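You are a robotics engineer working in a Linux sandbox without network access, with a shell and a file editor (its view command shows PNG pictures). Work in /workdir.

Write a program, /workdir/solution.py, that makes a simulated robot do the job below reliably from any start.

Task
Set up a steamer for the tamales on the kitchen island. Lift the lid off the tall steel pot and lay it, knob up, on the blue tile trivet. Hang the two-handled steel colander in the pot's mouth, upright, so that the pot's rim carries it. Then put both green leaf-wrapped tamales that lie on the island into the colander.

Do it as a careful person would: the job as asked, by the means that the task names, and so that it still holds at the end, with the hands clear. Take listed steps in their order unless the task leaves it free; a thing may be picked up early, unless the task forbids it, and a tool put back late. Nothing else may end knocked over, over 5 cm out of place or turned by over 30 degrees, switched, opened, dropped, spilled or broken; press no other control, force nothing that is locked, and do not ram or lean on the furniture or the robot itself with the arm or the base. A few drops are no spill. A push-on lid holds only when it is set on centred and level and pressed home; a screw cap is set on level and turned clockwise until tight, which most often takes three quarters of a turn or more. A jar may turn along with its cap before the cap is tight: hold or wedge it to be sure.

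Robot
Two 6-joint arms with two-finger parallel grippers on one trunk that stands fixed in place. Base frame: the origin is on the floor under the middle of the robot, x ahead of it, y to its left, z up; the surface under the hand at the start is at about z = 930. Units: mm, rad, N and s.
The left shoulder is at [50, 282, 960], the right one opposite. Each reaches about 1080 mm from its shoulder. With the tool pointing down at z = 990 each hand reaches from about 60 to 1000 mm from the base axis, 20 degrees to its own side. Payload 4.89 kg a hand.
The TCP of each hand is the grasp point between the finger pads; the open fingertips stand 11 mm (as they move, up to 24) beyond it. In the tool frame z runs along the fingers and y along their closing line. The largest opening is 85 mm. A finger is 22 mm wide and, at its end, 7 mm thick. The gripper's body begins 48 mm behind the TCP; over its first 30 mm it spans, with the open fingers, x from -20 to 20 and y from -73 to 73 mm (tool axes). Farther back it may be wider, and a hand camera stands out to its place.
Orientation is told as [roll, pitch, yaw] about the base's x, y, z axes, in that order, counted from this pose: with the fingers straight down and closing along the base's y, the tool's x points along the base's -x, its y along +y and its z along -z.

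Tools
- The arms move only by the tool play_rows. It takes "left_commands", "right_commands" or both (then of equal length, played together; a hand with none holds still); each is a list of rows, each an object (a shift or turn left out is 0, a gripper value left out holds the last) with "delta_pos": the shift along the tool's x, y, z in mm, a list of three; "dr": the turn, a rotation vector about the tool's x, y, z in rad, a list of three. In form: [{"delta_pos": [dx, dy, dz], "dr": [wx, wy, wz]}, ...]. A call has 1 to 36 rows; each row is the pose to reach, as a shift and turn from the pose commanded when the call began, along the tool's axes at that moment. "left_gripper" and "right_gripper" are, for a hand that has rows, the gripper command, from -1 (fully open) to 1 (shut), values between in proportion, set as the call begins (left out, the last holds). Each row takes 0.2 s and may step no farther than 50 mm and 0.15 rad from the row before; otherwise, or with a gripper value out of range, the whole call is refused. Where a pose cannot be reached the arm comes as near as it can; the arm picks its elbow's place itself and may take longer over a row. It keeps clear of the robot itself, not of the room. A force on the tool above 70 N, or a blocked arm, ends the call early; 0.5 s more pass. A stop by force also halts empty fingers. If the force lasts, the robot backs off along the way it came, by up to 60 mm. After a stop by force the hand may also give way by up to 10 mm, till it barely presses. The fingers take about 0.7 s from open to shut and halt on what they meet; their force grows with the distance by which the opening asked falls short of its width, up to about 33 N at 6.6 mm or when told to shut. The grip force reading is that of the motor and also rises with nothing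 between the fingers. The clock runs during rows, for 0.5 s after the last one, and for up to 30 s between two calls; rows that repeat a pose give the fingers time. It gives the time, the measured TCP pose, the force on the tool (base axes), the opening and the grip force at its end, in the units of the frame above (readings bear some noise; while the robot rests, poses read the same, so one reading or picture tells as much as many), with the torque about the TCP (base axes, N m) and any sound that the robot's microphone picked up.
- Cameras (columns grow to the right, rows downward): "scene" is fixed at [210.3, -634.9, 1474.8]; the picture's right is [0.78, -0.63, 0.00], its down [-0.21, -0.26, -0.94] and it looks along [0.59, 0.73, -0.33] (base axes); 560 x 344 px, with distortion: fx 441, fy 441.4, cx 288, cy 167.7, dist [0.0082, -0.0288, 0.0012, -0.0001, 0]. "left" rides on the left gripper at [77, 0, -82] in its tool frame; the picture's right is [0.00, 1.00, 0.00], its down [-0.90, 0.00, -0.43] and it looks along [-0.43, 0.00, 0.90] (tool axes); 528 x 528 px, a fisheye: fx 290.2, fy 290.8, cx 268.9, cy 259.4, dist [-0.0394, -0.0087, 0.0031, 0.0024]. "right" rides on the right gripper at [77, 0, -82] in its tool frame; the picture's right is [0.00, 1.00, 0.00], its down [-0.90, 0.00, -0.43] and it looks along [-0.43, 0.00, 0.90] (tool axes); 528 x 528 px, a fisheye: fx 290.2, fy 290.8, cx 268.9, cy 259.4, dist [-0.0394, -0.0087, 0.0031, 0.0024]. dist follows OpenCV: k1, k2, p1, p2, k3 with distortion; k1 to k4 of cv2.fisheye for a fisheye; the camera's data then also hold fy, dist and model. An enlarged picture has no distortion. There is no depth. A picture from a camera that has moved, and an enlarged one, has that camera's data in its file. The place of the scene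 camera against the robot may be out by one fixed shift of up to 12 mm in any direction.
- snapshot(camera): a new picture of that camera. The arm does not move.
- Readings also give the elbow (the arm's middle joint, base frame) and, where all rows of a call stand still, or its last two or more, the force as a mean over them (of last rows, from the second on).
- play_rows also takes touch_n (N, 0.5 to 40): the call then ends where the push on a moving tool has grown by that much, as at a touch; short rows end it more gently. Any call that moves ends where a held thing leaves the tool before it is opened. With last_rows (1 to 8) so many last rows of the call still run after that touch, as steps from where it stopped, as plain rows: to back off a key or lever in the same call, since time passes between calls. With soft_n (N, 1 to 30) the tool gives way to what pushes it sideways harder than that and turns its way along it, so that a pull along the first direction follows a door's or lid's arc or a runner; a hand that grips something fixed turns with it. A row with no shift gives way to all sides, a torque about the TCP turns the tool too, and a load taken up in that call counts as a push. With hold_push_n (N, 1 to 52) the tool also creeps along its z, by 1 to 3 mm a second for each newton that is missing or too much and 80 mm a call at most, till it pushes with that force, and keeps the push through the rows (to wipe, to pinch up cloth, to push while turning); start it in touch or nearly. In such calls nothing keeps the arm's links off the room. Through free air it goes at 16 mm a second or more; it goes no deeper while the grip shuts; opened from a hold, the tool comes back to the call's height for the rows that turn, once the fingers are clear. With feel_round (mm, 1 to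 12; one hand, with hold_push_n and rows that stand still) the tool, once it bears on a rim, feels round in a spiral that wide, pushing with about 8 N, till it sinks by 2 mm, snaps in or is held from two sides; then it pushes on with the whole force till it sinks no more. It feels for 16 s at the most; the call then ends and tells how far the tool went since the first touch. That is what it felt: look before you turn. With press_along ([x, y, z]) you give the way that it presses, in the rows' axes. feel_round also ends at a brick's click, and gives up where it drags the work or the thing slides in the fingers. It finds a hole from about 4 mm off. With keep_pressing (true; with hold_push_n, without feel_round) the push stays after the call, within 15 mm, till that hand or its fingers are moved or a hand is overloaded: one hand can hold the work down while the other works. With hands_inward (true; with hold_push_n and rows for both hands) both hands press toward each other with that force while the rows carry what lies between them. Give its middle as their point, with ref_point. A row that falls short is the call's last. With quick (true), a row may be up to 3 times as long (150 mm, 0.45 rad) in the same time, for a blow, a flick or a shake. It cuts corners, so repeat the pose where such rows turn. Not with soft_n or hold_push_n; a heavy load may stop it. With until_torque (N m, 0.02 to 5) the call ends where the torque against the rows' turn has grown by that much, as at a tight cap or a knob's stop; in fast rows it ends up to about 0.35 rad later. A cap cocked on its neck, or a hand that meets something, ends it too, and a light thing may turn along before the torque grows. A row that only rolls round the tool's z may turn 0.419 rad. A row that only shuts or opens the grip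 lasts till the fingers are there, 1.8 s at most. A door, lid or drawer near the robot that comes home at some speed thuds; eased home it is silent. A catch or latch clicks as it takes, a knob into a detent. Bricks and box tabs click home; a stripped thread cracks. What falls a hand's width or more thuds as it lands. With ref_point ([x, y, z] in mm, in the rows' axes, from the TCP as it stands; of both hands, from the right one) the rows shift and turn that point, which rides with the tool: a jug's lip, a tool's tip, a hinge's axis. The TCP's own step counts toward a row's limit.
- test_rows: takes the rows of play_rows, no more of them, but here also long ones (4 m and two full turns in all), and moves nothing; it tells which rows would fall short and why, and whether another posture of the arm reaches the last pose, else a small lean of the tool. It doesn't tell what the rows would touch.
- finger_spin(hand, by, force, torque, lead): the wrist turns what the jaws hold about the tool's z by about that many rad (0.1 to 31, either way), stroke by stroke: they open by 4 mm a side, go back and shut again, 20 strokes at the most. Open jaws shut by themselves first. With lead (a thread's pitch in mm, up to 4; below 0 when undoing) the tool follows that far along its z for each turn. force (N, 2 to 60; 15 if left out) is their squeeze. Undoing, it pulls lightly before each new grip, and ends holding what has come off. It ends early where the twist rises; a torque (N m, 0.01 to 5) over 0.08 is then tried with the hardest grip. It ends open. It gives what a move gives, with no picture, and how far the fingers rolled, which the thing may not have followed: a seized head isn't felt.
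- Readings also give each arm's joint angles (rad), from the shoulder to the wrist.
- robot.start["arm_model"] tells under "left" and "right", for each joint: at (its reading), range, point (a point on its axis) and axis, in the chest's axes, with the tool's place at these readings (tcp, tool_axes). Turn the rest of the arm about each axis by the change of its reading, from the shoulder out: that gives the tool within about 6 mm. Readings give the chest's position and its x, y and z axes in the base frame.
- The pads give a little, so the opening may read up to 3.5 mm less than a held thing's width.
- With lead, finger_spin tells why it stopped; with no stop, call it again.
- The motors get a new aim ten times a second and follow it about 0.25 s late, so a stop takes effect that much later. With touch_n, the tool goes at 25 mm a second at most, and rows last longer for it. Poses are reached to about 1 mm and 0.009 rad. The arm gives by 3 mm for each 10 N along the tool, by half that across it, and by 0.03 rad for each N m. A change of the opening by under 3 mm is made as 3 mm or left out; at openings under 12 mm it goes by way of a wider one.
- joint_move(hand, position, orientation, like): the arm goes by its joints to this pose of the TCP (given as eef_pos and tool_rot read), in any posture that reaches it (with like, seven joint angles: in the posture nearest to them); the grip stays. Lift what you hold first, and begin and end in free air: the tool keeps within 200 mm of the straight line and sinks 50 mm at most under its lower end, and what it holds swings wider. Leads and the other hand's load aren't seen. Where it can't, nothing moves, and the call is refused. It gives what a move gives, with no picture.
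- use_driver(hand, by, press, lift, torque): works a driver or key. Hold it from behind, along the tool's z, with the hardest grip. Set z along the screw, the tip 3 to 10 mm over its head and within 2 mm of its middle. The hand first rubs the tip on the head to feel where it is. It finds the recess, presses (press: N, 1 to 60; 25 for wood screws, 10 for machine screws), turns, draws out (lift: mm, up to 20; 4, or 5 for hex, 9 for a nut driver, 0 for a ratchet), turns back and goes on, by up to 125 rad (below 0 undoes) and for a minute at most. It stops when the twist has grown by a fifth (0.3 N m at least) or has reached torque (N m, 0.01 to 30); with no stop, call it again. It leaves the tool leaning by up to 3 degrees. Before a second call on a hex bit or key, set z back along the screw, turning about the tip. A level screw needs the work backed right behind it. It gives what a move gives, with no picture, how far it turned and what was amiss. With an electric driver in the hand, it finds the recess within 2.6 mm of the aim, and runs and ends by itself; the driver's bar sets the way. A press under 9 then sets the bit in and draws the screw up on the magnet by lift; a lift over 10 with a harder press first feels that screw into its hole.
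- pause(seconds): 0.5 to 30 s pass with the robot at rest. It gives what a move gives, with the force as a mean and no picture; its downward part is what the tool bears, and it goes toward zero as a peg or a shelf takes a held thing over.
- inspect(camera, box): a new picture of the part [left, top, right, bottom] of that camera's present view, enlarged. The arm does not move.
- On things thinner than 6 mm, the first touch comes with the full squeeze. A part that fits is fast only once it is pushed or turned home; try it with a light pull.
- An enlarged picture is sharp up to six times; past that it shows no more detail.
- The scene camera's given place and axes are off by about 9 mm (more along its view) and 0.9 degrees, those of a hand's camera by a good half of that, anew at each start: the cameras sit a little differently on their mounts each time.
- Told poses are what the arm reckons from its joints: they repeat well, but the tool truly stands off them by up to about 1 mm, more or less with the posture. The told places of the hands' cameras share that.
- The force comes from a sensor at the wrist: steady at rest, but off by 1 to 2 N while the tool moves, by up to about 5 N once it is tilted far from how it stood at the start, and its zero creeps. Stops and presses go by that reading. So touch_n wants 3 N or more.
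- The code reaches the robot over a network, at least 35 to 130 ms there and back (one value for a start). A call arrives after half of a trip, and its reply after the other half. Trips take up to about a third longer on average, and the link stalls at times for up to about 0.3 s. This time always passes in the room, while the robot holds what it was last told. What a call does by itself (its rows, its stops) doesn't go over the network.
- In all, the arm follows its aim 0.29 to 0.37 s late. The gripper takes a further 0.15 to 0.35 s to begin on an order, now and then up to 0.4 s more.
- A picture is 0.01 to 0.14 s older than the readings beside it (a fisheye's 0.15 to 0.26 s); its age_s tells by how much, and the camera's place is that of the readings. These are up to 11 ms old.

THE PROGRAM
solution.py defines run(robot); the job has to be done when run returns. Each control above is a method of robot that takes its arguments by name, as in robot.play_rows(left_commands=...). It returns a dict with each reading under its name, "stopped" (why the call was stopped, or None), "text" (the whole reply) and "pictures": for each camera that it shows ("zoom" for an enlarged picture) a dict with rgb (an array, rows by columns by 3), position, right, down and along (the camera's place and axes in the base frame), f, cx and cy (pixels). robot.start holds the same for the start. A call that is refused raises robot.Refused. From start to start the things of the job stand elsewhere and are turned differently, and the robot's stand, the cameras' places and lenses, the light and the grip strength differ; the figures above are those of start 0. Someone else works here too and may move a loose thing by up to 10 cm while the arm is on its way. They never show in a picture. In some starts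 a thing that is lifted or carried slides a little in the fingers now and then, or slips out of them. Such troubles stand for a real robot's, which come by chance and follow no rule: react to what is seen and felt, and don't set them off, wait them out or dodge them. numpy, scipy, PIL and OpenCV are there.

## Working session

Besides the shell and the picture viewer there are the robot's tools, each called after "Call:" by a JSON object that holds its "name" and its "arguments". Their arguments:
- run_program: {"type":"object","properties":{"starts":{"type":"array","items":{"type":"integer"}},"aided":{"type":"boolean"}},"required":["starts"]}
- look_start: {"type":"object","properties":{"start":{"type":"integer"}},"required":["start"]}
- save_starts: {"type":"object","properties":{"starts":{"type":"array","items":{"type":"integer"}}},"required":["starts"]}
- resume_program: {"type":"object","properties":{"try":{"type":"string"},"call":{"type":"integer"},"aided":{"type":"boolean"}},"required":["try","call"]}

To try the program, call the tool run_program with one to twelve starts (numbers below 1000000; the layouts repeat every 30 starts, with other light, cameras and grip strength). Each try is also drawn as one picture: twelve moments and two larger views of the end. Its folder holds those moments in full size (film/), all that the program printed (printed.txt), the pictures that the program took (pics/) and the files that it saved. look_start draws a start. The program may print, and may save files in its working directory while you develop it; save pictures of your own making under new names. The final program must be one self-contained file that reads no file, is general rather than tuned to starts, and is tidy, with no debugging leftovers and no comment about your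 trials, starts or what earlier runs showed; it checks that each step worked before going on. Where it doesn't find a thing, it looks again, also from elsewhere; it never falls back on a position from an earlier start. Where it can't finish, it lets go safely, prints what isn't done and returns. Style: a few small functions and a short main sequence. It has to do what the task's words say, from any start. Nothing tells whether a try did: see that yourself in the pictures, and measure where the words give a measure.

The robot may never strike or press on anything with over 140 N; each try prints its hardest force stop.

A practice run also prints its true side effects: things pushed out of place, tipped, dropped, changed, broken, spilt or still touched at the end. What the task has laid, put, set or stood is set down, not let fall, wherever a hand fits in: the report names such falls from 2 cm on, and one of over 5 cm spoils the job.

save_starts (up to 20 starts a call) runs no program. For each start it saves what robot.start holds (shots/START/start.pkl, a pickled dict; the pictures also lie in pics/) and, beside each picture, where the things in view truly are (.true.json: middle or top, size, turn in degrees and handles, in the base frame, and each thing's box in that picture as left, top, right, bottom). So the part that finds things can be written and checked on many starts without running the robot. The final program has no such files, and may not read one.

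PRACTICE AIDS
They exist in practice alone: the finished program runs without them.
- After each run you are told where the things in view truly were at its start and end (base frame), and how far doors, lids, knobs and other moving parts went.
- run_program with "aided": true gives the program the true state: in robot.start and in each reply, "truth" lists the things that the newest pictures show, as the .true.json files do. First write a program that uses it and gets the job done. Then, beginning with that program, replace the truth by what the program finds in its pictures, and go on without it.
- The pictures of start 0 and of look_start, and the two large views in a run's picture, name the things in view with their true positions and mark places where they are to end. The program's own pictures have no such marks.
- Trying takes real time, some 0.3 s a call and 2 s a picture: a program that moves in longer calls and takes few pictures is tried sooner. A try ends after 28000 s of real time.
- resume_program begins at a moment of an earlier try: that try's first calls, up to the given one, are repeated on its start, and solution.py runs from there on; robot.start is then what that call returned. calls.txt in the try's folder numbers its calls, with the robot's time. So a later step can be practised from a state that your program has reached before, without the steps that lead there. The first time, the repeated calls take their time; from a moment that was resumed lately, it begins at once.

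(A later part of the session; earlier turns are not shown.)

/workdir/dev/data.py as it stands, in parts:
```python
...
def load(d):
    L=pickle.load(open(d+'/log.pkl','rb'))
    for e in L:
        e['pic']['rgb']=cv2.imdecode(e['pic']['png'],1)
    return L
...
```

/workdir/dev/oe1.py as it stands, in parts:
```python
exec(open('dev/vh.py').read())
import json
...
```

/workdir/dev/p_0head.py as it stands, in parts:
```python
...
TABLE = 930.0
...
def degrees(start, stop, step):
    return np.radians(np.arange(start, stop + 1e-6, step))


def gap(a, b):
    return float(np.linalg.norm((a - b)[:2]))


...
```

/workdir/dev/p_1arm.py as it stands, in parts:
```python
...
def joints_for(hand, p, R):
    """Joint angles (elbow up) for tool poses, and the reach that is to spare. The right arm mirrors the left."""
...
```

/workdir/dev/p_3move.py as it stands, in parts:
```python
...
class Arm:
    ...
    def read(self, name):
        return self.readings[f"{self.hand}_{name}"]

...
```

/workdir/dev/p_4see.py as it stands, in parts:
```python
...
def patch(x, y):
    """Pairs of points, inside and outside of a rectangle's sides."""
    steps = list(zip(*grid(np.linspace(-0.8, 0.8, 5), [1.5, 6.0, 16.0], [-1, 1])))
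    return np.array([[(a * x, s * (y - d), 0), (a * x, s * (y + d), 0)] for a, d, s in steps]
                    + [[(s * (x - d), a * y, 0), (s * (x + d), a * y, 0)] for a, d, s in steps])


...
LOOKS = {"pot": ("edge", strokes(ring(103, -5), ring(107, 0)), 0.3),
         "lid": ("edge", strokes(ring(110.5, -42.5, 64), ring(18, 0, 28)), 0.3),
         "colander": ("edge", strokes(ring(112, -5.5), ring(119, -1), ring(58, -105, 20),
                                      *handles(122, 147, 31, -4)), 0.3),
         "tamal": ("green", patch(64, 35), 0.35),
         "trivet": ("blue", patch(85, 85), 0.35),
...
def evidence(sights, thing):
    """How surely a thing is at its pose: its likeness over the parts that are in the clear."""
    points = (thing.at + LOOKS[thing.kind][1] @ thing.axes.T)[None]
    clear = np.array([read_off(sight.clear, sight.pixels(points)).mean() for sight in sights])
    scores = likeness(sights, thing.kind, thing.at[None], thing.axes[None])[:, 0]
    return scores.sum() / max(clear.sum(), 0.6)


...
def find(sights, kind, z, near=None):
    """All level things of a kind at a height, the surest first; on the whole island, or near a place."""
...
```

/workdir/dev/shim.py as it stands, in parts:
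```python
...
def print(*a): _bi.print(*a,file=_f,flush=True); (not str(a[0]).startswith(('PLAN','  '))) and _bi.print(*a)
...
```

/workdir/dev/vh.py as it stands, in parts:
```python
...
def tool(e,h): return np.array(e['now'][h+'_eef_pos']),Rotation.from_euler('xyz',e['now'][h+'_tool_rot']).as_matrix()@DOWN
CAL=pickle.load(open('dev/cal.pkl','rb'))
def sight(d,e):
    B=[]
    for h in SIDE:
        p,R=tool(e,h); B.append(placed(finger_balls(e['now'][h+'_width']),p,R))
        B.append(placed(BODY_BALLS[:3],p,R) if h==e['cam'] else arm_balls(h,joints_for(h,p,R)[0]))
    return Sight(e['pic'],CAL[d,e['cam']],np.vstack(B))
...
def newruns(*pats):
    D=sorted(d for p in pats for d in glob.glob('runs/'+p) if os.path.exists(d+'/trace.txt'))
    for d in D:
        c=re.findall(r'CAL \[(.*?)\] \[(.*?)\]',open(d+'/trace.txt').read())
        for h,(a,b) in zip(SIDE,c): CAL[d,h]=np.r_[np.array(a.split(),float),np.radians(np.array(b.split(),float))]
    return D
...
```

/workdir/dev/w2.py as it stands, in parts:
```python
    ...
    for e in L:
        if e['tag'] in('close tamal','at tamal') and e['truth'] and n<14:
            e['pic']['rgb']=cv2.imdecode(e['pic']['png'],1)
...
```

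View /workdir/pics/oe1.png

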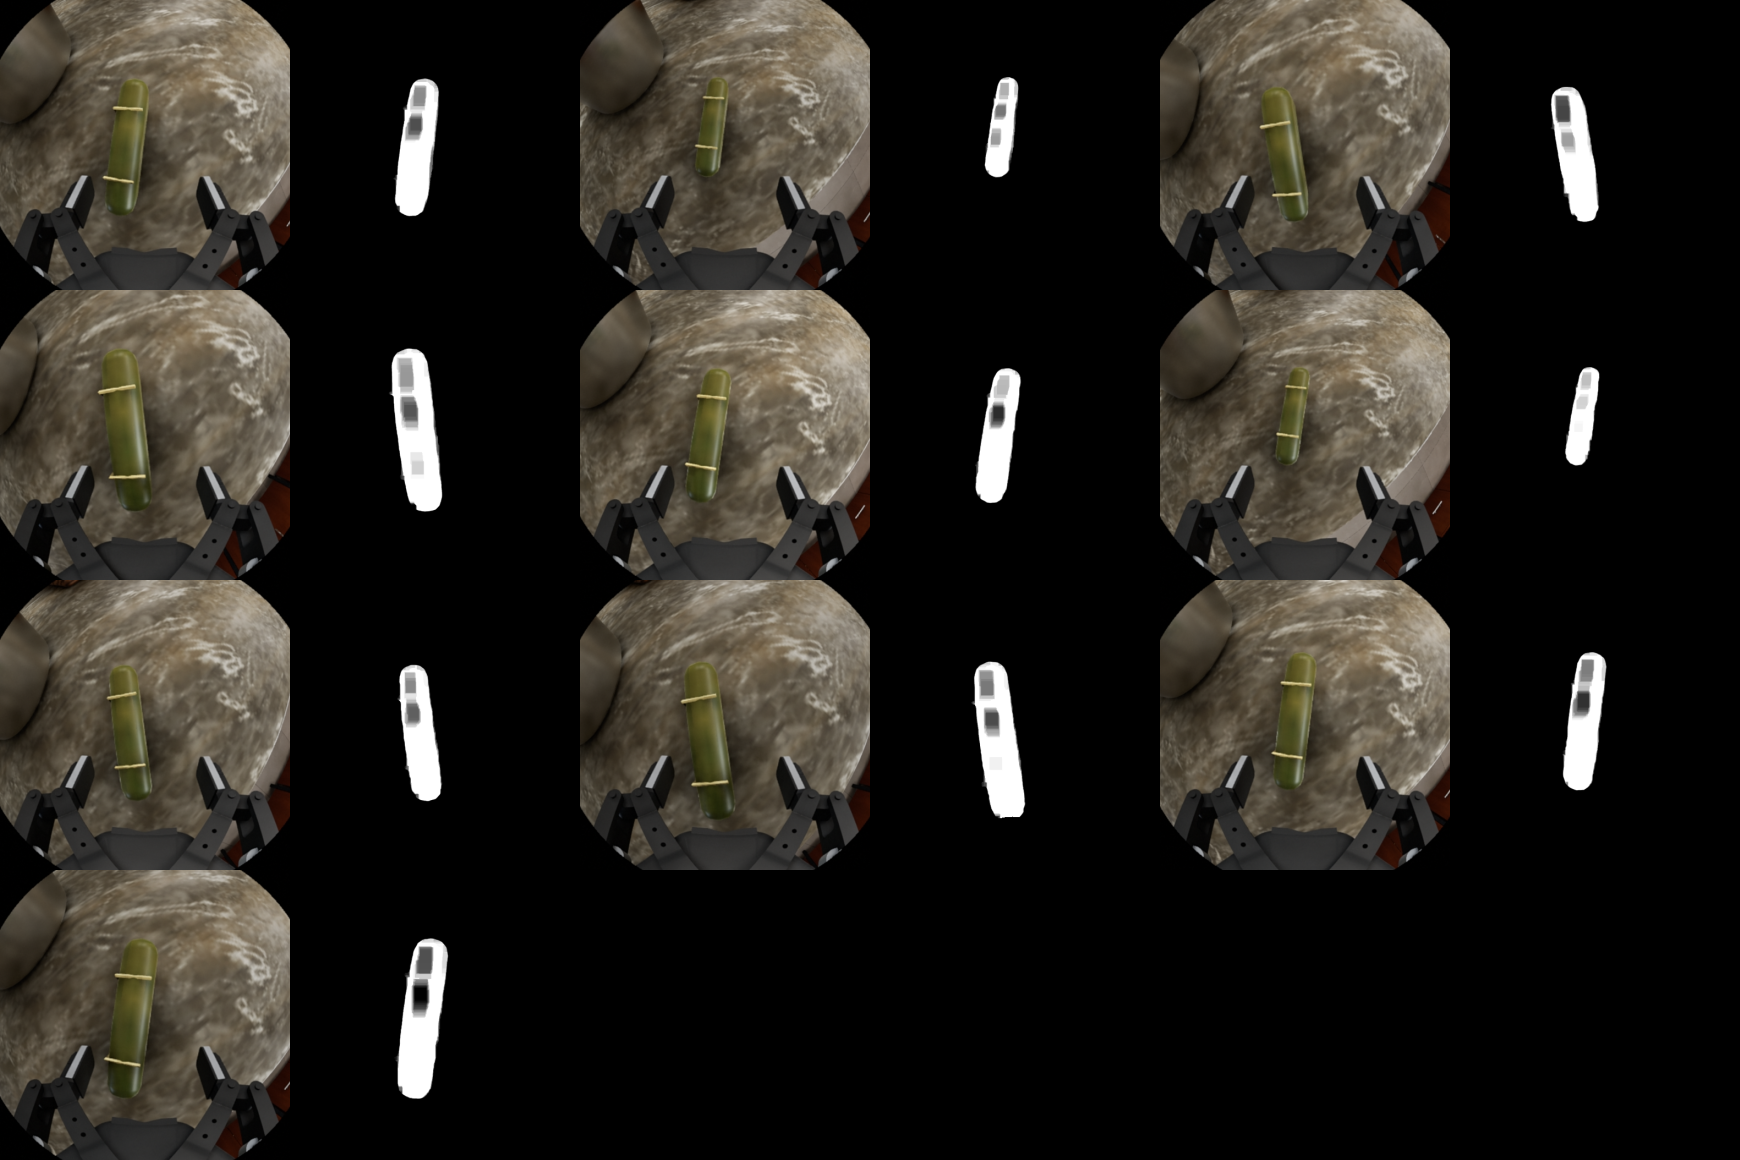

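```bash
cd /workdir && cat > dev/oe2.py <<'EOF'
exec(open('dev/vh.py').read())
LOOKS['edge']=('green',patch(64,14),0.35)
D=newruns(*sys.argv[1:])
for d in D:
    if (d,'right') not in CAL: continue
    out=[]
    for e in load(d):
        if e['tag']!='close tamal': continue
        s=sight(d,e); p,R=tool(e,e['cam'])
        f=find([s],'tamal',TABLE+14,p+60*R[:,2]); g=find([s],'edge',TABLE+60,p+60*R[:,2])
        f=min(f,key=lambda t:gap(t.at,p+60*R[:,2])) if f else None
        out.append(f"{e['n']}:{evidence([s],f) if f else 0:.2f}/{evidence([s],g[0]) if g else 0:.2f}")
    print(d[5:],' '.join(out),flush=True)
EOF
(python3 dev/oe2.py '068_*' '069_*' '070_*' '081_*' > /tmp/oe_a.txt & python3 dev/oe2.py '067_*' '074_*' '077_*' > /tmp/oe_b.txt; wait); cat /tmp/oe_a.txt /tmp/oe_b.txt
```

```text
068_start100 74:0.86/0.41 106:0.87/0.41 130:0.84/0.41 162:0.85/0.41
068_start101 73:0.89/0.41 90:0.82/0.42 121:0.86/0.40
068_start103 76:0.87/0.49 109:0.80/0.33 137:0.33/0.80 152:0.30/0.79 167:0.30/0.81 184:0.32/0.79 203:0.33/0.81 219:0.42/0.78
068_start104 74:0.83/0.40 115:0.84/0.39
068_start107 74:0.85/0.42 106:0.83/0.42
068_start108 74:0.85/0.40 106:0.88/0.40 135:0.88/0.58
068_start90 86:0.83/0.42 117:0.80/0.42 146:0.86/0.41
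068_start91 88:0.82/0.42 120:0.81/0.40 150:0.88/0.42
068_start93 75:0.85/0.39 106:0.85/0.41
068_start95 75:0.87/0.40 107:0.88/0.42
068_start97 75:0.83/0.42 106:0.87/0.68 135:0.86/0.37
068_start98 73:0.84/0.41 105:0.84/0.41 136:0.82/0.41
070_start102 74:0.86/0.41 106:0.87/0.35
070_start103 74:0.87/0.49 102:0.78/0.39 130:0.83/0.44 145:0.72/0.42 175:0.85/0.39 207:0.85/0.41
070_start105 74:0.91/0.43 106:0.89/0.41
070_start106 75:0.79/0.42 106:0.81/0.42 123:0.82/0.40
070_start109 74:0.88/0.39 106:0.80/0.41 135:0.77/0.41
070_start120 73:0.85/0.42 104:0.83/0.42 133:0.87/0.42 158:0.87/0.42
070_start127 75:0.89/0.42 122:0.80/0.66
070_start134 73:0.81/0.43 114:0.81/0.40
070_start92 73:0.92/0.42 104:0.84/0.53
070_start94 112:0.81/0.42 143:0.70/0.43 172:0.67/0.45
070_start96 73:0.86/0.58 98:0.81/0.40 129:0.85/0.41
070_start99 74:0.88/0.48 106:0.90/0.43
081_start237 75:0.91/0.36 107:0.82/0.41 131:0.86/0.38 160:0.87/0.41
081_start238 75:0.81/0.43 88:0.87/0.59 105:0.87/0.43 136:0.85/0.42 177:0.84/0.41 203:0.75/0.40
067_start60 73:0.82/0.43 104:0.82/0.41 133:0.84/0.42 159:0.79/0.40
067_start62 73:0.87/0.41 104:0.85/0.57
067_start64 75:0.79/0.40 106:0.65/0.42 135:0.77/0.39
067_start65 75:0.85/0.60 107:0.84/0.47 122:0.73/0.42
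067_start66 85:0.86/0.42 116:0.85/0.41
067_start69 76:0.82/0.44 108:0.90/0.43
067_start70 96:0.86/0.41 129:0.84/0.50 155:0.82/0.42 180:0.86/0.45 210:0.85/0.43 236:0.84/0.43 261:0.86/0.42
067_start71 75:0.87/0.42 106:0.83/0.48 120:0.80/0.42
067_start72 73:0.89/0.42 102:0.80/0.43 116:0.84/0.41 147:0.88/0.47
067_start75 86:0.85/0.42 119:0.90/0.41
067_start76 75:0.86/0.42 106:0.82/0.41
067_start79 129:0.88/0.42 161:0.75/0.39 190:0.84/0.41
074_start132 74:0.83/0.40 107:0.85/0.42
074_start135 74:0.89/0.41 107:0.89/0.42
074_start145 101:0.89/0.42 142:0.88/0.43
074_start175 101:0.90/0.41 134:0.89/0.42
074_start55 113:0.90/0.42 146:0.90/0.42
074_start85 122:0.90/0.42 155:0.89/0.42
077_start175 101:0.91/0.38 134:0.90/0.42
077_start205 101:0.90/0.42 142:0.90/0.42
077_start30 178:0.85/0.42 209:0.84/0.41 238:0.87/0.42
077_start325 103:0.90/0.42 136:0.90/0.41
077_start355 128:0.90/0.42 161:0.90/0.42
077_start37 87:0.84/0.42 118:0.76/0.65
077_start44 73:0.85/0.42 114:0.85/0.38 142:0.87/0.43
077_start85 122:0.90/0.42 163:0.66/0.42
```

```bash
cd /workdir && cat runs/081_start238/trace.txt | cut -c1-260; cat dev/cl.py
```

```text
  [6] CAL [ 0.  -4.1 14.8] [ 0.02  0.35 -0.5 ]
  [12] CAL [ 1.7 -2.6 -3.5] [ 0.58  0.42 -0.24]
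  [16] SURVEY True in=0 colander[561, -59, 1055] t0 e[0, 0, 0] 0.58 | lid[895, 85, 1144] t0 e[0, 0, 0] 0.54 | pot[895, 85, 1102] t0 e[0, 0, 0] 0.50 | trivet[696, 367, 938] t0 e[-3, -3, 0] 0.75 | block[531, 426, 950] t0  0.65 | tamal[839, -263, 944] t0 e[-5, 4,
  [16] PLAN lid left 5.4 [695. 363. 994.]
  [20] CLOSE lid[894, 85, 1144] t0 e[-1, 0, 0]
  [23] CLOSE lid[894, 84, 1144] t0 e[-1, -1, 0]
  [26] CLOSE lid[894, 84, 1144] t0 e[-1, -1, 0]
  [34] LOAD lid[695, 366, 1034] t0 e[-2, -1, 1] -> trivet[696, 367, 938] t0 e[-3, -3, 0]
    [36] stop stopped in row 12 (left hand): the force on the tool changed by as much as was asked; the 
  [44] SURVEY True in=0 colander[561, -59, 1055] t0 e[0, 0, 0] 0.59 | lid[700, 371, 982] t0 e[3, 3, -4] 0.50 | pot[894, 86, 1102] t0 e[-1, 1, 0] 0.67 | trivet[696, 367, 938] t0 e[-3, -3, 0] 0.00 | block[531, 426, 950] t0  0.63 | tamal[839, -263, 944] t0 e[-5, 
  [44] PLAN colander left 6.9 [ 787.   96. 1130.]
  [47] CLOSE colander[561, -60, 1055] t0 e[0, -1, 0]
  [50] CLOSE colander[561, -60, 1055] t0 e[0, -1, 0]
  [53] CLOSE colander[561, -60, 1055] t0 e[0, -1, 0]
  [61] LOAD colander[894, 87, 1259] t0 e[-1, 1, -1] -> pot[893, 86, 1102] t0 e[-2, 1, 0]
    [63] stop stopped in row 24 (left hand): the force on the tool changed by as much as was asked; the 
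  [71] SURVEY True in=0 colander[894, 85, 1150] t0 e[0, 0, 0] 0.47 | lid[699, 373, 982] t4 e[2, 4, -4] 0.57 | pot[894, 85, 1102] t0 e[-1, 0, 0] 0.09 | trivet[696, 367, 938] t0 e[-3, -3, 0] 0.00 | block[531, 426, 950] t0  0.63 | tamal[839, -263, 944] t0 e[-5, 4
  [71] PLAN tamal left -1.2 [ 891.   85. 1085.]
  [71] PLAN tamal right 10.8 [599.   1. 948.]
The tamal is not where it was.
  [85] SURVEY True in=0 colander[894, 84, 1150] t0 e[0, -1, 0] 0.46 | lid[700, 371, 982] t0 e[3, 3, -4] 0.52 | pot[894, 84, 1102] t0 e[-1, -1, 0] 0.12 | trivet[696, 367, 938] t0 e[-3, -3, 0] -0.00 | block[531, 426, 950] t0  0.63 | tamal[852, -184, 944] t0 e[1,
  [85] PLAN tamal right -27.3 [ 882.   74. 1101.]
  [85] PLAN tamal right -13.6 [605.  -6. 954.]
  [88] CLOSE tamal[1062, -193, 944] t0 e[1, 2, 0]
  [91] CLOSE tamal[1062, -193, 944] t0 e[1, 2, 0]
The right arm did not get there: it fell short.
  [101] SURVEY True in=0 colander[894, 84, 1150] t0 e[0, -1, 0] 0.44 | lid[698, 369, 982] t0 e[1, 1, -4] 0.57 | pot[894, 84, 1102] t0 e[-1, -1, 0] 0.14 | trivet[696, 367, 938] t0 e[-3, -3, 0] 0.00 | block[531, 426, 950] t0  0.63 | tamal[852, -184, 944] t0 e[1,
  [101] PLAN tamal left -2.3 [ 891.   84. 1085.]
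  [101] PLAN tamal left -2.1 [594.   1. 949.]
  [105] CLOSE tamal[852, -183, 944] t0 e[1, 0, 0]
  [108] CLOSE tamal[852, -183, 944] t0 e[1, 0, 0]
  [111] CLOSE tamal[854, -184, 944] t0 e[3, -1, 0]
  [121] LOAD tamal[600, -1, 993] t0 e[-1, 4, 3]
    [123] stop stopped in row 12 (left hand): the force on the tool changed by as much as was asked; the 
  [132] SURVEY True in=0 colander[893, 84, 1150] t0 e[-1, -1, 0] 0.45 | lid[699, 369, 982] t0 e[2, 1, -4] 0.59 | pot[893, 84, 1102] t0 e[-2, -1, 0] 0.14 | trivet[696, 367, 938] t0 e[-3, -3, 0] 0.00 | block[531, 426, 950] t0  0.63 | tamal[600, 0, 944] t0 e[-1, 
  [132] PLAN tamal left 6.1 [ 891.   84. 1082.]
  [136] CLOSE tamal[602, -2, 944] t0 e[1, 2, 1]
  [139] CLOSE tamal[600, -3, 944] t0 e[-1, 1, 1]
  [142] CLOSE tamal[598, -3, 944] t0 e[-3, 1, 1]
  [152] LOAD tamal[854, 84, 1188] t10 e[-1, 3, 3] -> colander[893, 84, 1150] t0 e[-1, -1, 0]
    [154] stop stopped in row 23 (left hand): the force on the tool changed by as much as was asked; the 
  [159] INSIDE True
  [165] SURVEY True in=1 colander[893, 84, 1150] t0 e[-1, -1, 0] 0.43 | lid[699, 369, 982] t0 e[2, 1, -4] 0.59 | pot[893, 84, 1102] t0 e[-2, -1, 0] 0.11 | trivet[696, 367, 938] t0 e[-3, -3, 0] 0.00 | block[531, 426, 950] t0  0.63 | tamal[1062, -193, 944] t0 e[
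  [165] PLAN tamal left -inf None
  [165] PLAN tamal left -inf None
  [174] SURVEY True in=1 colander[893, 83, 1150] t0 e[-1, -2, 0] 0.42 | lid[699, 369, 982] t0 e[2, 1, -4] 0.57 | pot[893, 83, 1102] t0 e[-2, -2, 0] 0.08 | trivet[696, 367, 938] t0 e[-3, -3, 0] 0.00 | block[531, 426, 950] t0  0.63 | tamal[1022, -182, 944] t0 e[
  [174] PLAN tamal right 5.2 [ 890.   81. 1110.]
  [177] CLOSE tamal[1024, -184, 944] t0 e[1, 0, 0]
  [180] CLOSE tamal[1023, -184, 944] t0 e[0, 0, 0]
  [183] CLOSE tamal[1024, -183, 944] t0 e[1, 1, 0]
    [189] stop stopped in row 9 (right hand): the held thing left the tool; the commanded pose is now the
The right arm did not get there: stopped in row 9 (right hand): the held thing left the tool; the commanded pose is now the measured one.
  [195] INSIDE False
  [200] SURVEY True in=1 colander[893, 84, 1150] t0 e[-1, -1, 0] 0.43 | lid[698, 372, 982] t0 e[1, 4, -4] 0.50 | pot[893, 84, 1102] t0 e[-2, -1, 0] 0.07 | trivet[696, 367, 938] t0 e[-3, -3, 0] 0.00 | block[531, 426, 950] t0  0.64 | tamal[968, -194, 944] t0 e[1
  [200] PLAN tamal right 3.7 [ 890.   82. 1110.]
  [203] CLOSE tamal[968, -196, 944] t0 e[1, 0, 0]
  [206] CLOSE tamal[968, -197, 944] t0 e[1, -1, 0]
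  [209] CLOSE tamal[969, -196, 944] t0 e[2, 0, 0]
  [219] LOAD tamal[860, 63, 1187] t1 e[0, -3, 4] -> colander[894, 85, 1150] t0 e[0, 0, 0]
    [221] stop stopped in row 20 (right hand): the force on the tool changed by as much as was asked; the
  [226] INSIDE True
  [231] SURVEY True in=2 colander[894, 86, 1150] t0 e[-1, 1, 0] 0.48 | lid[700, 368, 982] t0 e[3, 0, -4] 0.58 | pot[894, 86, 1102] t0 e[-1, 1, 0] 0.08 | trivet[696, 367, 938] t0 e[-3, -3, 0] 0.00 | block[531, 426, 950] t0  0.64
  cpu 54
import sys,pickle,numpy as np
d,a,b=sys.argv[1],int(sys.argv[2]),int(sys.argv[3])
C=pickle.load(open(f'runs/{d}/calls.pkl','rb'))
what=sys.argv[4] if len(sys.argv)>4 else 'tamal'
for c in C:
    if a<=c['n']<=b and c['hand']:
        h=c['hand']; n=c['now']
        T=[(np.round(t['centre'],0).tolist(),t.get('yaw')) for t in c['truth'] or [] if what in t['name']]
        p=np.array(n[h+'_eef_pos'])
        T.sort(key=lambda t:np.linalg.norm(np.array(t[0])-p))
        g=c['kw'].get(h+'_gripper')
        print(c['n'],h[0],f"{n['clock']:.1f}",'ask',None if g is None else round((1-g)*85/2,1),'p',p.round(1).tolist(),'w',n[h+'_width'],'F',n[h+'_finger_force'],'f',n[h+'_wrist_force'],T[:1],(c['stopped'] or '')[:60])
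```

```bash
cd /workdir && cat > dev/pin9.py <<'EOF'
import pickle,glob,sys,numpy as np
for d in sorted(x for p in sys.argv[1:] for x in glob.glob('runs/'+p)):
    try: C=pickle.load(open(d+'/calls.pkl','rb'))
    except Exception: continue
    out=[]
    for i,c in enumerate(C):
        h=c['hand']
        if not h: continue
        g=c['kw'].get(h+'_gripper')
        if g is None: continue
        ask=(1-g)*85/2
        if abs(ask-61.5)<.1 or abs(ask-58)<.1:
            if abs((1-C[i-1]['kw'].get(h+'_gripper',9))*85/2-ask)<.1: continue
            n=c['now']; m=C[i+2]['now']
            out.append(f"[{c['n']}]{'' if ask>60 else '*'} {n[h+'_width']:.1f}/{n[h+'_finger_force']:.0f}>{m[h+'_width']:.1f}/{m[h+'_finger_force']:.0f}")
    print(d[5:],' '.join(out))
EOF
python3 dev/pin9.py '067_*' '068_*' '070_*' '074_*' '077_*' '081_*'
```

```text
067_start60 [81] 67.2/12>67.2/12 [112] 66.6/12>66.6/11 [141] 65.9/11>65.9/12 [167] 65.9/11>65.9/11
067_start62 [81] 67.3/14>67.3/14 [112] 67.7/21>68.0/16
067_start64 [83] 67.9/16>67.9/17 [114] 67.9/17>67.9/17 [143] 67.2/16>67.2/16
067_start65 [83] 66.0/16>66.0/15 [130] 65.2/13>65.2/13
067_start66 [93] 64.4/13>64.4/13 [124] 64.0/11>64.0/11
067_start69 [84] 64.0/11>64.0/11 [116] 63.2/11>63.2/11
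067_start70 [104] 68.9/19>68.9/19 [137] 67.9/19>68.2/18 [163] 68.2/18>68.2/19 [188] 68.9/19>68.9/19 [218] 68.9/18>68.9/19 [244] 68.9/18>68.9/18 [269] 68.9/19>68.9/18
067_start71 [83] 67.2/19>67.2/19 [128] 67.5/19>67.2/19
067_start72 [81] 67.1/13>67.1/12 [124] 67.1/18>67.1/17 [155] 65.6/12>65.6/12
067_start75 [94] 64.0/14>64.0/15 [127] 63.6/11>63.6/11
067_start76 [83] 65.9/13>65.9/12 [114] 66.8/14>67.2/14
067_start79 [137] 66.0/15>66.0/16 [169] 67.1/19>67.1/18 [198] 66.8/18>66.8/19
068_start100 [82] 66.5/14>66.5/14 [114] 66.0/13>66.0/12 [138] 65.5/12>65.5/11 [170] 65.5/12>65.5/12
068_start101 [98] 68.0/14>67.7/13 [129] 68.0/13>68.0/13
068_start103 [84] 64.4/16>64.4/16 [117] 64.8/17>64.8/17
068_start104 [82] 67.2/19>67.2/19 [123] 66.8/16>66.8/16
068_start107 [82] 64.9/11>64.9/10 [114] 64.5/13>64.5/12
068_start108 [82] 64.9/15>64.9/15 [114] 64.5/12>64.5/12 [143] 64.5/11>64.5/11
068_start90 [94] 68.0/17>68.0/17 [125] 67.7/16>67.7/15 [154] 66.1/13>66.1/13
068_start91 [96] 65.1/16>65.1/16 [128] 65.5/16>65.5/16 [158] 64.0/11>64.0/11
068_start93 [83] 68.7/18>68.7/17 [114] 69.2/17>69.2/18
068_start95 [83] 66.8/12>66.8/11 [115] 67.7/12>67.7/12
068_start97 [83] 65.9/19>65.9/18 [114] 67.3/24>67.3/23 [143] 65.2/16>65.2/17
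068_start98 [81] 68.8/27>68.8/26 [113] 68.8/20>68.8/20 [144] 68.0/17>68.0/18
070_start102 [82] 65.5/14>65.5/14 [114] 65.3/14>65.3/14
070_start103 [82] 64.8/17>64.8/17 [110] 64.8/18>64.8/18 [153] 64.8/18>64.8/18 [183] 64.8/17>64.8/17 [215] 64.4/15>64.4/15
070_start105 [82] 65.5/12>65.5/12 [114] 65.2/11>65.2/11
070_start106 [83] 67.6/14>67.6/14 [131] 67.6/14>67.6/15
070_start109 [82] 66.4/16>66.4/16 [114] 67.6/17>67.6/17 [143] 67.6/17>67.6/16
070_start120 [81] 66.3/21>66.3/21 [112] 65.5/18>65.5/17 [141] 65.5/19>65.5/19 [166] 65.5/18>65.5/18
070_start127 [83] 66.3/10>66.3/10 [130] 65.9/10>65.9/8
070_start134 [81] 64.7/15>64.7/16 [122] 64.7/12>64.7/12
070_start92 [81] 64.7/15>64.7/15 [112] 65.5/15>65.5/15
070_start94 [120] 68.8/17>68.8/16 [151] 67.3/14>67.3/14 [180] 69.2/22>69.2/21
070_start96 [81] 68.8/17>68.8/16 [106] 68.5/14>68.5/14 [137] 68.5/14>68.5/14
070_start99 [82] 66.0/14>66.0/14 [114] 66.0/15>66.0/15
074_start132 [82] 66.6/11>65.6/11 [115] 65.6/9>65.6/9
074_start135 [82] 66.0/18>66.0/18 [115] 66.0/16>66.0/16
074_start145 [109] 68.4/18>68.0/18 [150] 68.0/17>68.0/17
074_start175 [109] 64.4/14>64.4/14 [142] 63.9/12>63.9/12
074_start55 [121] 66.0/9>66.0/9 [154] 66.0/10>66.0/10
074_start85 [130] 64.8/19>64.8/19 [163] 65.6/20>65.6/19
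077_start175 [109] 64.4/15>64.4/15 [142] 63.9/12>63.9/11
077_start205 [109] 65.5/19>65.5/19 [150] 65.5/20>65.5/20
077_start30 [186] 66.1/12>66.1/12 [217] 65.5/11>65.5/11 [246] 65.5/11>65.5/10
077_start325 [111] 65.9/18>65.9/18 [144] 65.9/19>65.9/18
077_start355 [136] 66.7/26>66.7/25 [169] 65.5/22>65.5/22
077_start37 [95] 66.0/14>66.0/14 [126] 66.3/15>66.0/13
077_start44 [81] 64.0/12>64.0/12 [122] 63.6/8>63.6/9 [150] 63.6/11>63.6/12
077_start85 [130] 66.4/22>66.4/22 [171] 65.6/21>65.6/20
081_start237 [83] 66.8/13>66.8/12 [115] 68.0/15>68.0/14 [139] 66.0/10>65.5/10 [168] 66.0/11>66.0/10
081_start238 [113] 64.0/15>64.0/14 [144] 65.1/17>65.1/18 [185] 66.4/23>66.4/23 [211] 65.1/18>64.8/17
```

```bash
cd /workdir && for d in runs/06[678]_* runs/070_* runs/07[2467]_* runs/081_*; do [ -f $d/trace.txt ] && echo "${d#runs/} $(grep 'PLAN' $d/trace.txt | awk '{printf "%s%s %s%s | ", ($1==p?"=>":""), substr($3,1,1), substr($4,1,1), $5; p=$1}')"; done | grep '=>' | cut -c1-220
```

```text
066_start44 l l8.5 | c l5.3 | t l4.8 | t l-inf | =>t l-inf | t r3.8 | 
066_start49 l l8.2 | c l4.8 | t l-1.1 | t r-28.6 | =>t r10.5 | t l5.6 | 
066_start61 l l8.5 | c l6.2 | t l1.7 | t r-0.7 | =>t r8.0 | t l8.2 | 
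066_start74 l l8.5 | c l5.5 | t l6.6 | t l-inf | =>t l-inf | t r-3.1 | =>t r10.5 | t l5.8 | t l9.1 | 
067_start60 l l8.9 | c l6.1 | t l6.2 | t r-24.5 | =>t r10.6 | t l8.2 | t l7.0 | 
067_start64 l l8.9 | c l6.6 | t l6.3 | t r-1.8 | =>t r9.5 | t l8.3 | 
067_start70 l l8.4 | c l5.0 | c l4.9 | t l3.5 | t r-2.8 | =>t r7.0 | t r-6.4 | =>t r9.6 | t r-7.5 | =>t r9.5 | t l8.2 | t l7.0 | t r-6.4 | 
067_start72 l l6.8 | c l-5.2 | t l-34.7 | =>t r11.2 | t l-30.5 | t l-31.2 | t l-3.8 | 
067_start79 l l8.1 | c l4.8 | c l-7.7 | =>c l-7.2 | c l4.9 | t l-0.1 | t r-23.5 | =>t r10.4 | t l5.9 | 
068_start100 l l8.4 | c l5.0 | t l3.5 | t r-1.4 | =>t r5.0 | t l4.7 | t l6.2 | 
068_start103 l l9.0 | c l6.8 | t l11.1 | t l11.4 | t l10.9 | t r-5.1 | =>t r10.2 | t r-4.7 | =>t r9.9 | t l5.7 | t r-5.7 | =>t r8.9 | t l7.7 | 
068_start104 l l8.5 | c l5.1 | t l1.7 | t l-inf | =>t l-inf | t r6.5 | 
068_start108 l l8.3 | c l4.8 | t l-0.2 | t r-0.7 | =>t r11.3 | t l7.8 | 
068_start90 l l8.9 | c l6.1 | c l5.1 | t l6.0 | t r-27.3 | =>t r10.5 | t l8.2 | 
068_start91 l l8.5 | c l6.2 | c r4.5 | t l1.1 | t r-1.2 | =>t r4.0 | t l8.3 | 
068_start97 l l9.0 | c l6.9 | t l11.1 | t r-0.9 | =>t r4.6 | t l10.9 | 
068_start98 l r2.3 | c l4.9 | t r5.8 | t r-3.4 | =>t r-9.6 | t l8.3 | 
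070_start103 l l9.0 | c l6.8 | t l11.2 | t l10.9 | t l9.6 | t r-10.4 | =>t r9.3 | t l11.0 | t l10.6 | 
070_start109 l l8.1 | c l4.8 | t l-0.2 | t r-28.6 | =>t r10.5 | t l5.9 | 
070_start120 l l8.9 | c l6.4 | t l6.2 | t r-24.3 | =>t r10.6 | t l8.2 | t l7.0 | 
070_start134 l l8.4 | c l4.9 | t l6.7 | t l-inf | =>t l-inf | t r3.1 | 
070_start94 l l8.9 | c l6.6 | c l6.2 | c l7.5 | t l5.9 | t r-0.6 | =>t r9.4 | t l8.2 | 
072_start115 l l-inf | =>l r-10.0 | l l9.0 | c r-11.7 | t r-40.0 | t r-20.4 | 
072_start25 l l-inf | =>l r-13.0 | l l9.0 | c r-9.8 | c r-9.9 | t r-40.0 | t r-16.4 | 
072_start55 l l-inf | =>l r-10.1 | l l9.0 | c r-11.6 | t r-40.1 | t r-14.9 | 
072_start85 l l-inf | =>l r-15.3 | l l9.0 | c r-7.9 | c r-5.9 | c r-5.3 | c r-15.1 | c l-inf | =>c l-inf | c l-inf | =>c l-inf | c l-inf | =>c l-inf | c l-inf | =>c l-inf | c l-inf | =>c l-inf | 
074_start145 l l-inf | =>l r-23.3 | l l9.0 | c r-2.7 | t r-39.9 | t r-15.7 | 
074_start175 l l-inf | =>l r-25.9 | l l9.0 | c r-3.7 | t r-40.3 | t r-20.4 | 
074_start55 l l-inf | =>l r2.5 | l l9.0 | c r-3.7 | c r-4.0 | t r-40.0 | t r-15.8 | 
074_start85 l l-inf | =>l r-5.3 | l l9.0 | l l9.0 | c r-3.7 | t r-37.6 | t r-15.7 | 
076_start205 l l-inf | =>l r-23.3 | l l9.0 | c r-3.7 | c r-2.6 | t r-34.3 | t r-26.9 | t r-8.3 | 
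076_start235 l l-inf | =>l r-16.3 | l l9.0 | c r-3.7 | t r-40.0 | t r-17.8 | 
076_start265 l l-inf | =>l r-7.5 | l l9.0 | c r-3.7 | t r-40.0 | t r-41.2 | t r-20.5 | t r-21.7 | 
076_start295 l l-inf | =>l r-10.0 | l l9.0 | c r-3.7 | t r-40.0 | t r-17.3 | t r-19.8 | 
077_start175 l l-inf | =>l r-10.2 | l l9.0 | c r-3.7 | t r-40.0 | t r-20.4 | 
077_start205 l l-inf | =>l r-10.1 | l l9.0 | c r-2.8 | t r-39.9 | t r-15.7 | 
077_start30 l l8.9 | c l5.3 | c l4.8 | c r-3.6 | =>c r10.8 | c r-4.8 | =>c r10.8 | c l4.8 | t l6.2 | t r-16.3 | =>t r10.6 | t l8.2 | 
077_start325 l l-inf | =>l r-5.2 | l l9.0 | c r-3.7 | t r-40.4 | t r-15.7 | 
077_start355 l l-inf | =>l r-14.3 | l l9.0 | c r-3.7 | c r-3.9 | t r-39.2 | t r-11.5 | 
077_start44 l l8.5 | c l5.8 | t l4.8 | t l-inf | =>t l-inf | t r4.5 | t r4.4 | 
077_start85 l l-inf | =>l r-7.4 | l l9.0 | l l9.0 | c r-3.7 | t r-40.0 | t r-17.8 | 
081_start237 l l8.3 | c l6.5 | t l6.4 | t r-8.7 | =>t r9.0 | t r-5.4 | =>t r8.4 | t l8.3 | 
081_start238 l l5.4 | c l6.9 | t l-1.2 | =>t r10.8 | t r-27.3 | =>t r-13.6 | t l-2.3 | =>t l-2.1 | t l6.1 | t l-inf | =>t l-inf | t r5.2 | t r3.7 | 
```

```bash
cd /workdir && python3 dev/cl.py 081_start238 86 100 tamal; python3 dev/cl.py 081_start238 166 196 tamal; python3 - <<'EOF'
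exec(open('/workdir/dev/vh.py').read())
C=pickle.load(open('runs/081_start238/calls.pkl','rb'))
for c in C:
    if 86<=c['n']<=93 and c['hand']:
        n=c['now']; p,R=tool(c,'right'); q,sp=joints_for('right',p,R)
        print(c['n'],p,np.round(n['right_joint angles'],2),q,sp.round(1),np.degrees(np.arccos(-R[2,2])).round())
EOF
grep -l "fell short" runs/0[678]*/printed.txt
```

```text
86 r 195.3 ask 85.0 p [1035.1, -242.2, 1000.0] w 85.3 F 0.0 f [2.4, 0.3, -0.1] [([1061.0, -195.0, 944.0], 80.0)] 
89 r 198.1 ask None p [1047.5, -227.8, 983.5] w 85.3 F 0.1 f [3.0, -0.2, -0.6] [([1061.0, -195.0, 944.0], 80.0)] 
92 r 201.6 ask None p [1051.2, -215.8, 969.8] w 85.3 F 0.1 f [2.7, 0.1, -0.1] [([1061.0, -195.0, 944.0], 80.0)] 
94 r 204.8 ask 85.0 p [1051.2, -215.9, 969.8] w 85.3 F 0.0 f [2.7, 0.1, -0.2] [([1061.0, -195.0, 944.0], 80.0)] 
95 r 205.8 ask None p [1051.2, -215.9, 969.8] w 85.3 F 0.2 f [2.9, 0.2, 0.0] [([1061.0, -195.0, 944.0], 80.0)] 
96 r 207.8 ask None p [1031.4, -261.9, 1003.0] w 85.3 F 0.1 f [2.7, 0.3, 0.0] [([1061.0, -195.0, 944.0], 80.0)] 
97 r 212.7 ask 85.0 p [480.9, -399.6, 1400.8] w 85.3 F 0.0 f [1.7, 0.1, -0.4] [([851.0, -183.0, 944.0], 168.0)] 
166 r 362.4 ask 0.0 p [1109.4, -245.7, 1005.7] w 0.0 F 34.8 f [0.9, -0.1, -0.1] [([1061.0, -195.0, 944.0], 80.0)] 
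167 r 365.2 ask None p [1109.3, -245.5, 959.6] w 0.0 F 35.0 f [1.1, 0.0, 0.2] [([1061.0, -195.0, 944.0], 80.0)] 
168 r 369.2 ask None p [1032.5, -254.3, 960.6] w 0.0 F 34.6 f [3.0, -0.8, 1.8] [([1024.0, -184.0, 944.0], 53.0)] 
169 r 371.1 ask None p [1043.3, -254.8, 1004.8] w 0.0 F 34.8 f [1.3, -0.6, 0.1] [([1023.0, -184.0, 944.0], 53.0)] 
170 r 375.7 ask 85.0 p [478.5, -399.2, 1397.8] w 85.3 F 0.1 f [1.7, -0.7, 0.3] [([889.0, 83.0, 1078.0], -173.0)] 
175 r 384.9 ask 85.0 p [996.6, -205.2, 1010.5] w 85.3 F 0.1 f [1.1, 0.1, 0.2] [([1023.0, -184.0, 944.0], 53.0)] 
178 r 388.7 ask None p [1008.4, -198.6, 990.0] w 85.3 F 0.1 f [0.8, -0.7, 0.4] [([1023.0, -184.0, 944.0], 53.0)] 
181 r 393.4 ask None p [1020.8, -186.9, 949.6] w 85.3 F 0.1 f [1.1, -0.9, 0.3] [([1023.0, -184.0, 944.0], 53.0)] 
184 r 396.0 ask 85.0 p [1020.8, -186.6, 945.0] w 85.3 F 0.2 f [1.4, 0.1, 0.9] [([1023.0, -184.0, 944.0], 53.0)] 
185 r 400.3 ask 61.5 p [1020.3, -186.9, 950.8] w 66.4 F 23.3 f [1.2, -0.7, -1.9] [([1023.0, -182.0, 944.0], 51.0)] 
186 r 401.9 ask 61.5 p [1020.4, -186.8, 951.2] w 66.4 F 22.4 f [1.5, -0.7, -1.8] [([1023.0, -182.0, 945.0], 51.0)] 
187 r 402.9 ask None p [1020.4, -186.8, 951.1] w 66.4 F 22.6 f [1.4, -0.4, -1.7] [([1023.0, -182.0, 945.0], 51.0)] 
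188 r 404.5 ask None p [1010.8, -187.7, 980.1] w 66.4 F 22.7 f [0.8, -0.6, -1.6] [([1014.0, -183.0, 973.0], 51.0)] 
189 r 407.2 ask None p [922.1, -188.6, 1197.7] w 62.1 F 0.0 f [0.7, -0.3, -0.5] [([967.0, -196.0, 944.0], 34.0)] stopped in row 9 (right hand): the held thing left the tool;
191 r 410.9 ask 80.0 p [922.0, -188.6, 1197.7] w 79.9 F 0.0 f [0.6, -1.2, 0.1] [([967.0, -196.0, 944.0], 34.0)] 
192 r 411.9 ask None p [922.0, -188.6, 1197.7] w 79.9 F 0.1 f [0.6, -0.7, 0.0] [([967.0, -196.0, 944.0], 34.0)] 
193 r 413.7 ask None p [898.5, -210.8, 1249.2] w 79.9 F 0.0 f [1.0, -0.5, 0.2] [([967.0, -196.0, 944.0], 34.0)] 
196 r 418.6 ask 85.0 p [480.6, -399.5, 1400.4] w 84.8 F 0.1 f [1.9, -0.2, 0.1] [([967.0, -196.0, 944.0], 34.0)] 
86 [1035.1 -242.2 1000. ] [-0.16  1.19  0.    0.44  2.03  0.64  1.89] [-0.16  1.19  0.43  2.03  0.64  1.9 ] 19.1 56.0
89 [1047.5 -227.8  983.5] [-0.14  1.36  0.    0.11  1.84  0.63  1.84] [-0.14  1.37  0.1   1.83  0.63  1.84] 1.0 56.0
92 [1051.2 -215.8  969.8] [-0.13  1.43  0.    0.02  1.84  0.64  1.87] [-0.13  1.42  0.05  1.86  0.64  1.87] 0.3 57.0
runs/075_start208/printed.txt
runs/080_start237/printed.txt
runs/080_start238/printed.txt
runs/081_start238/printed.txt
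```

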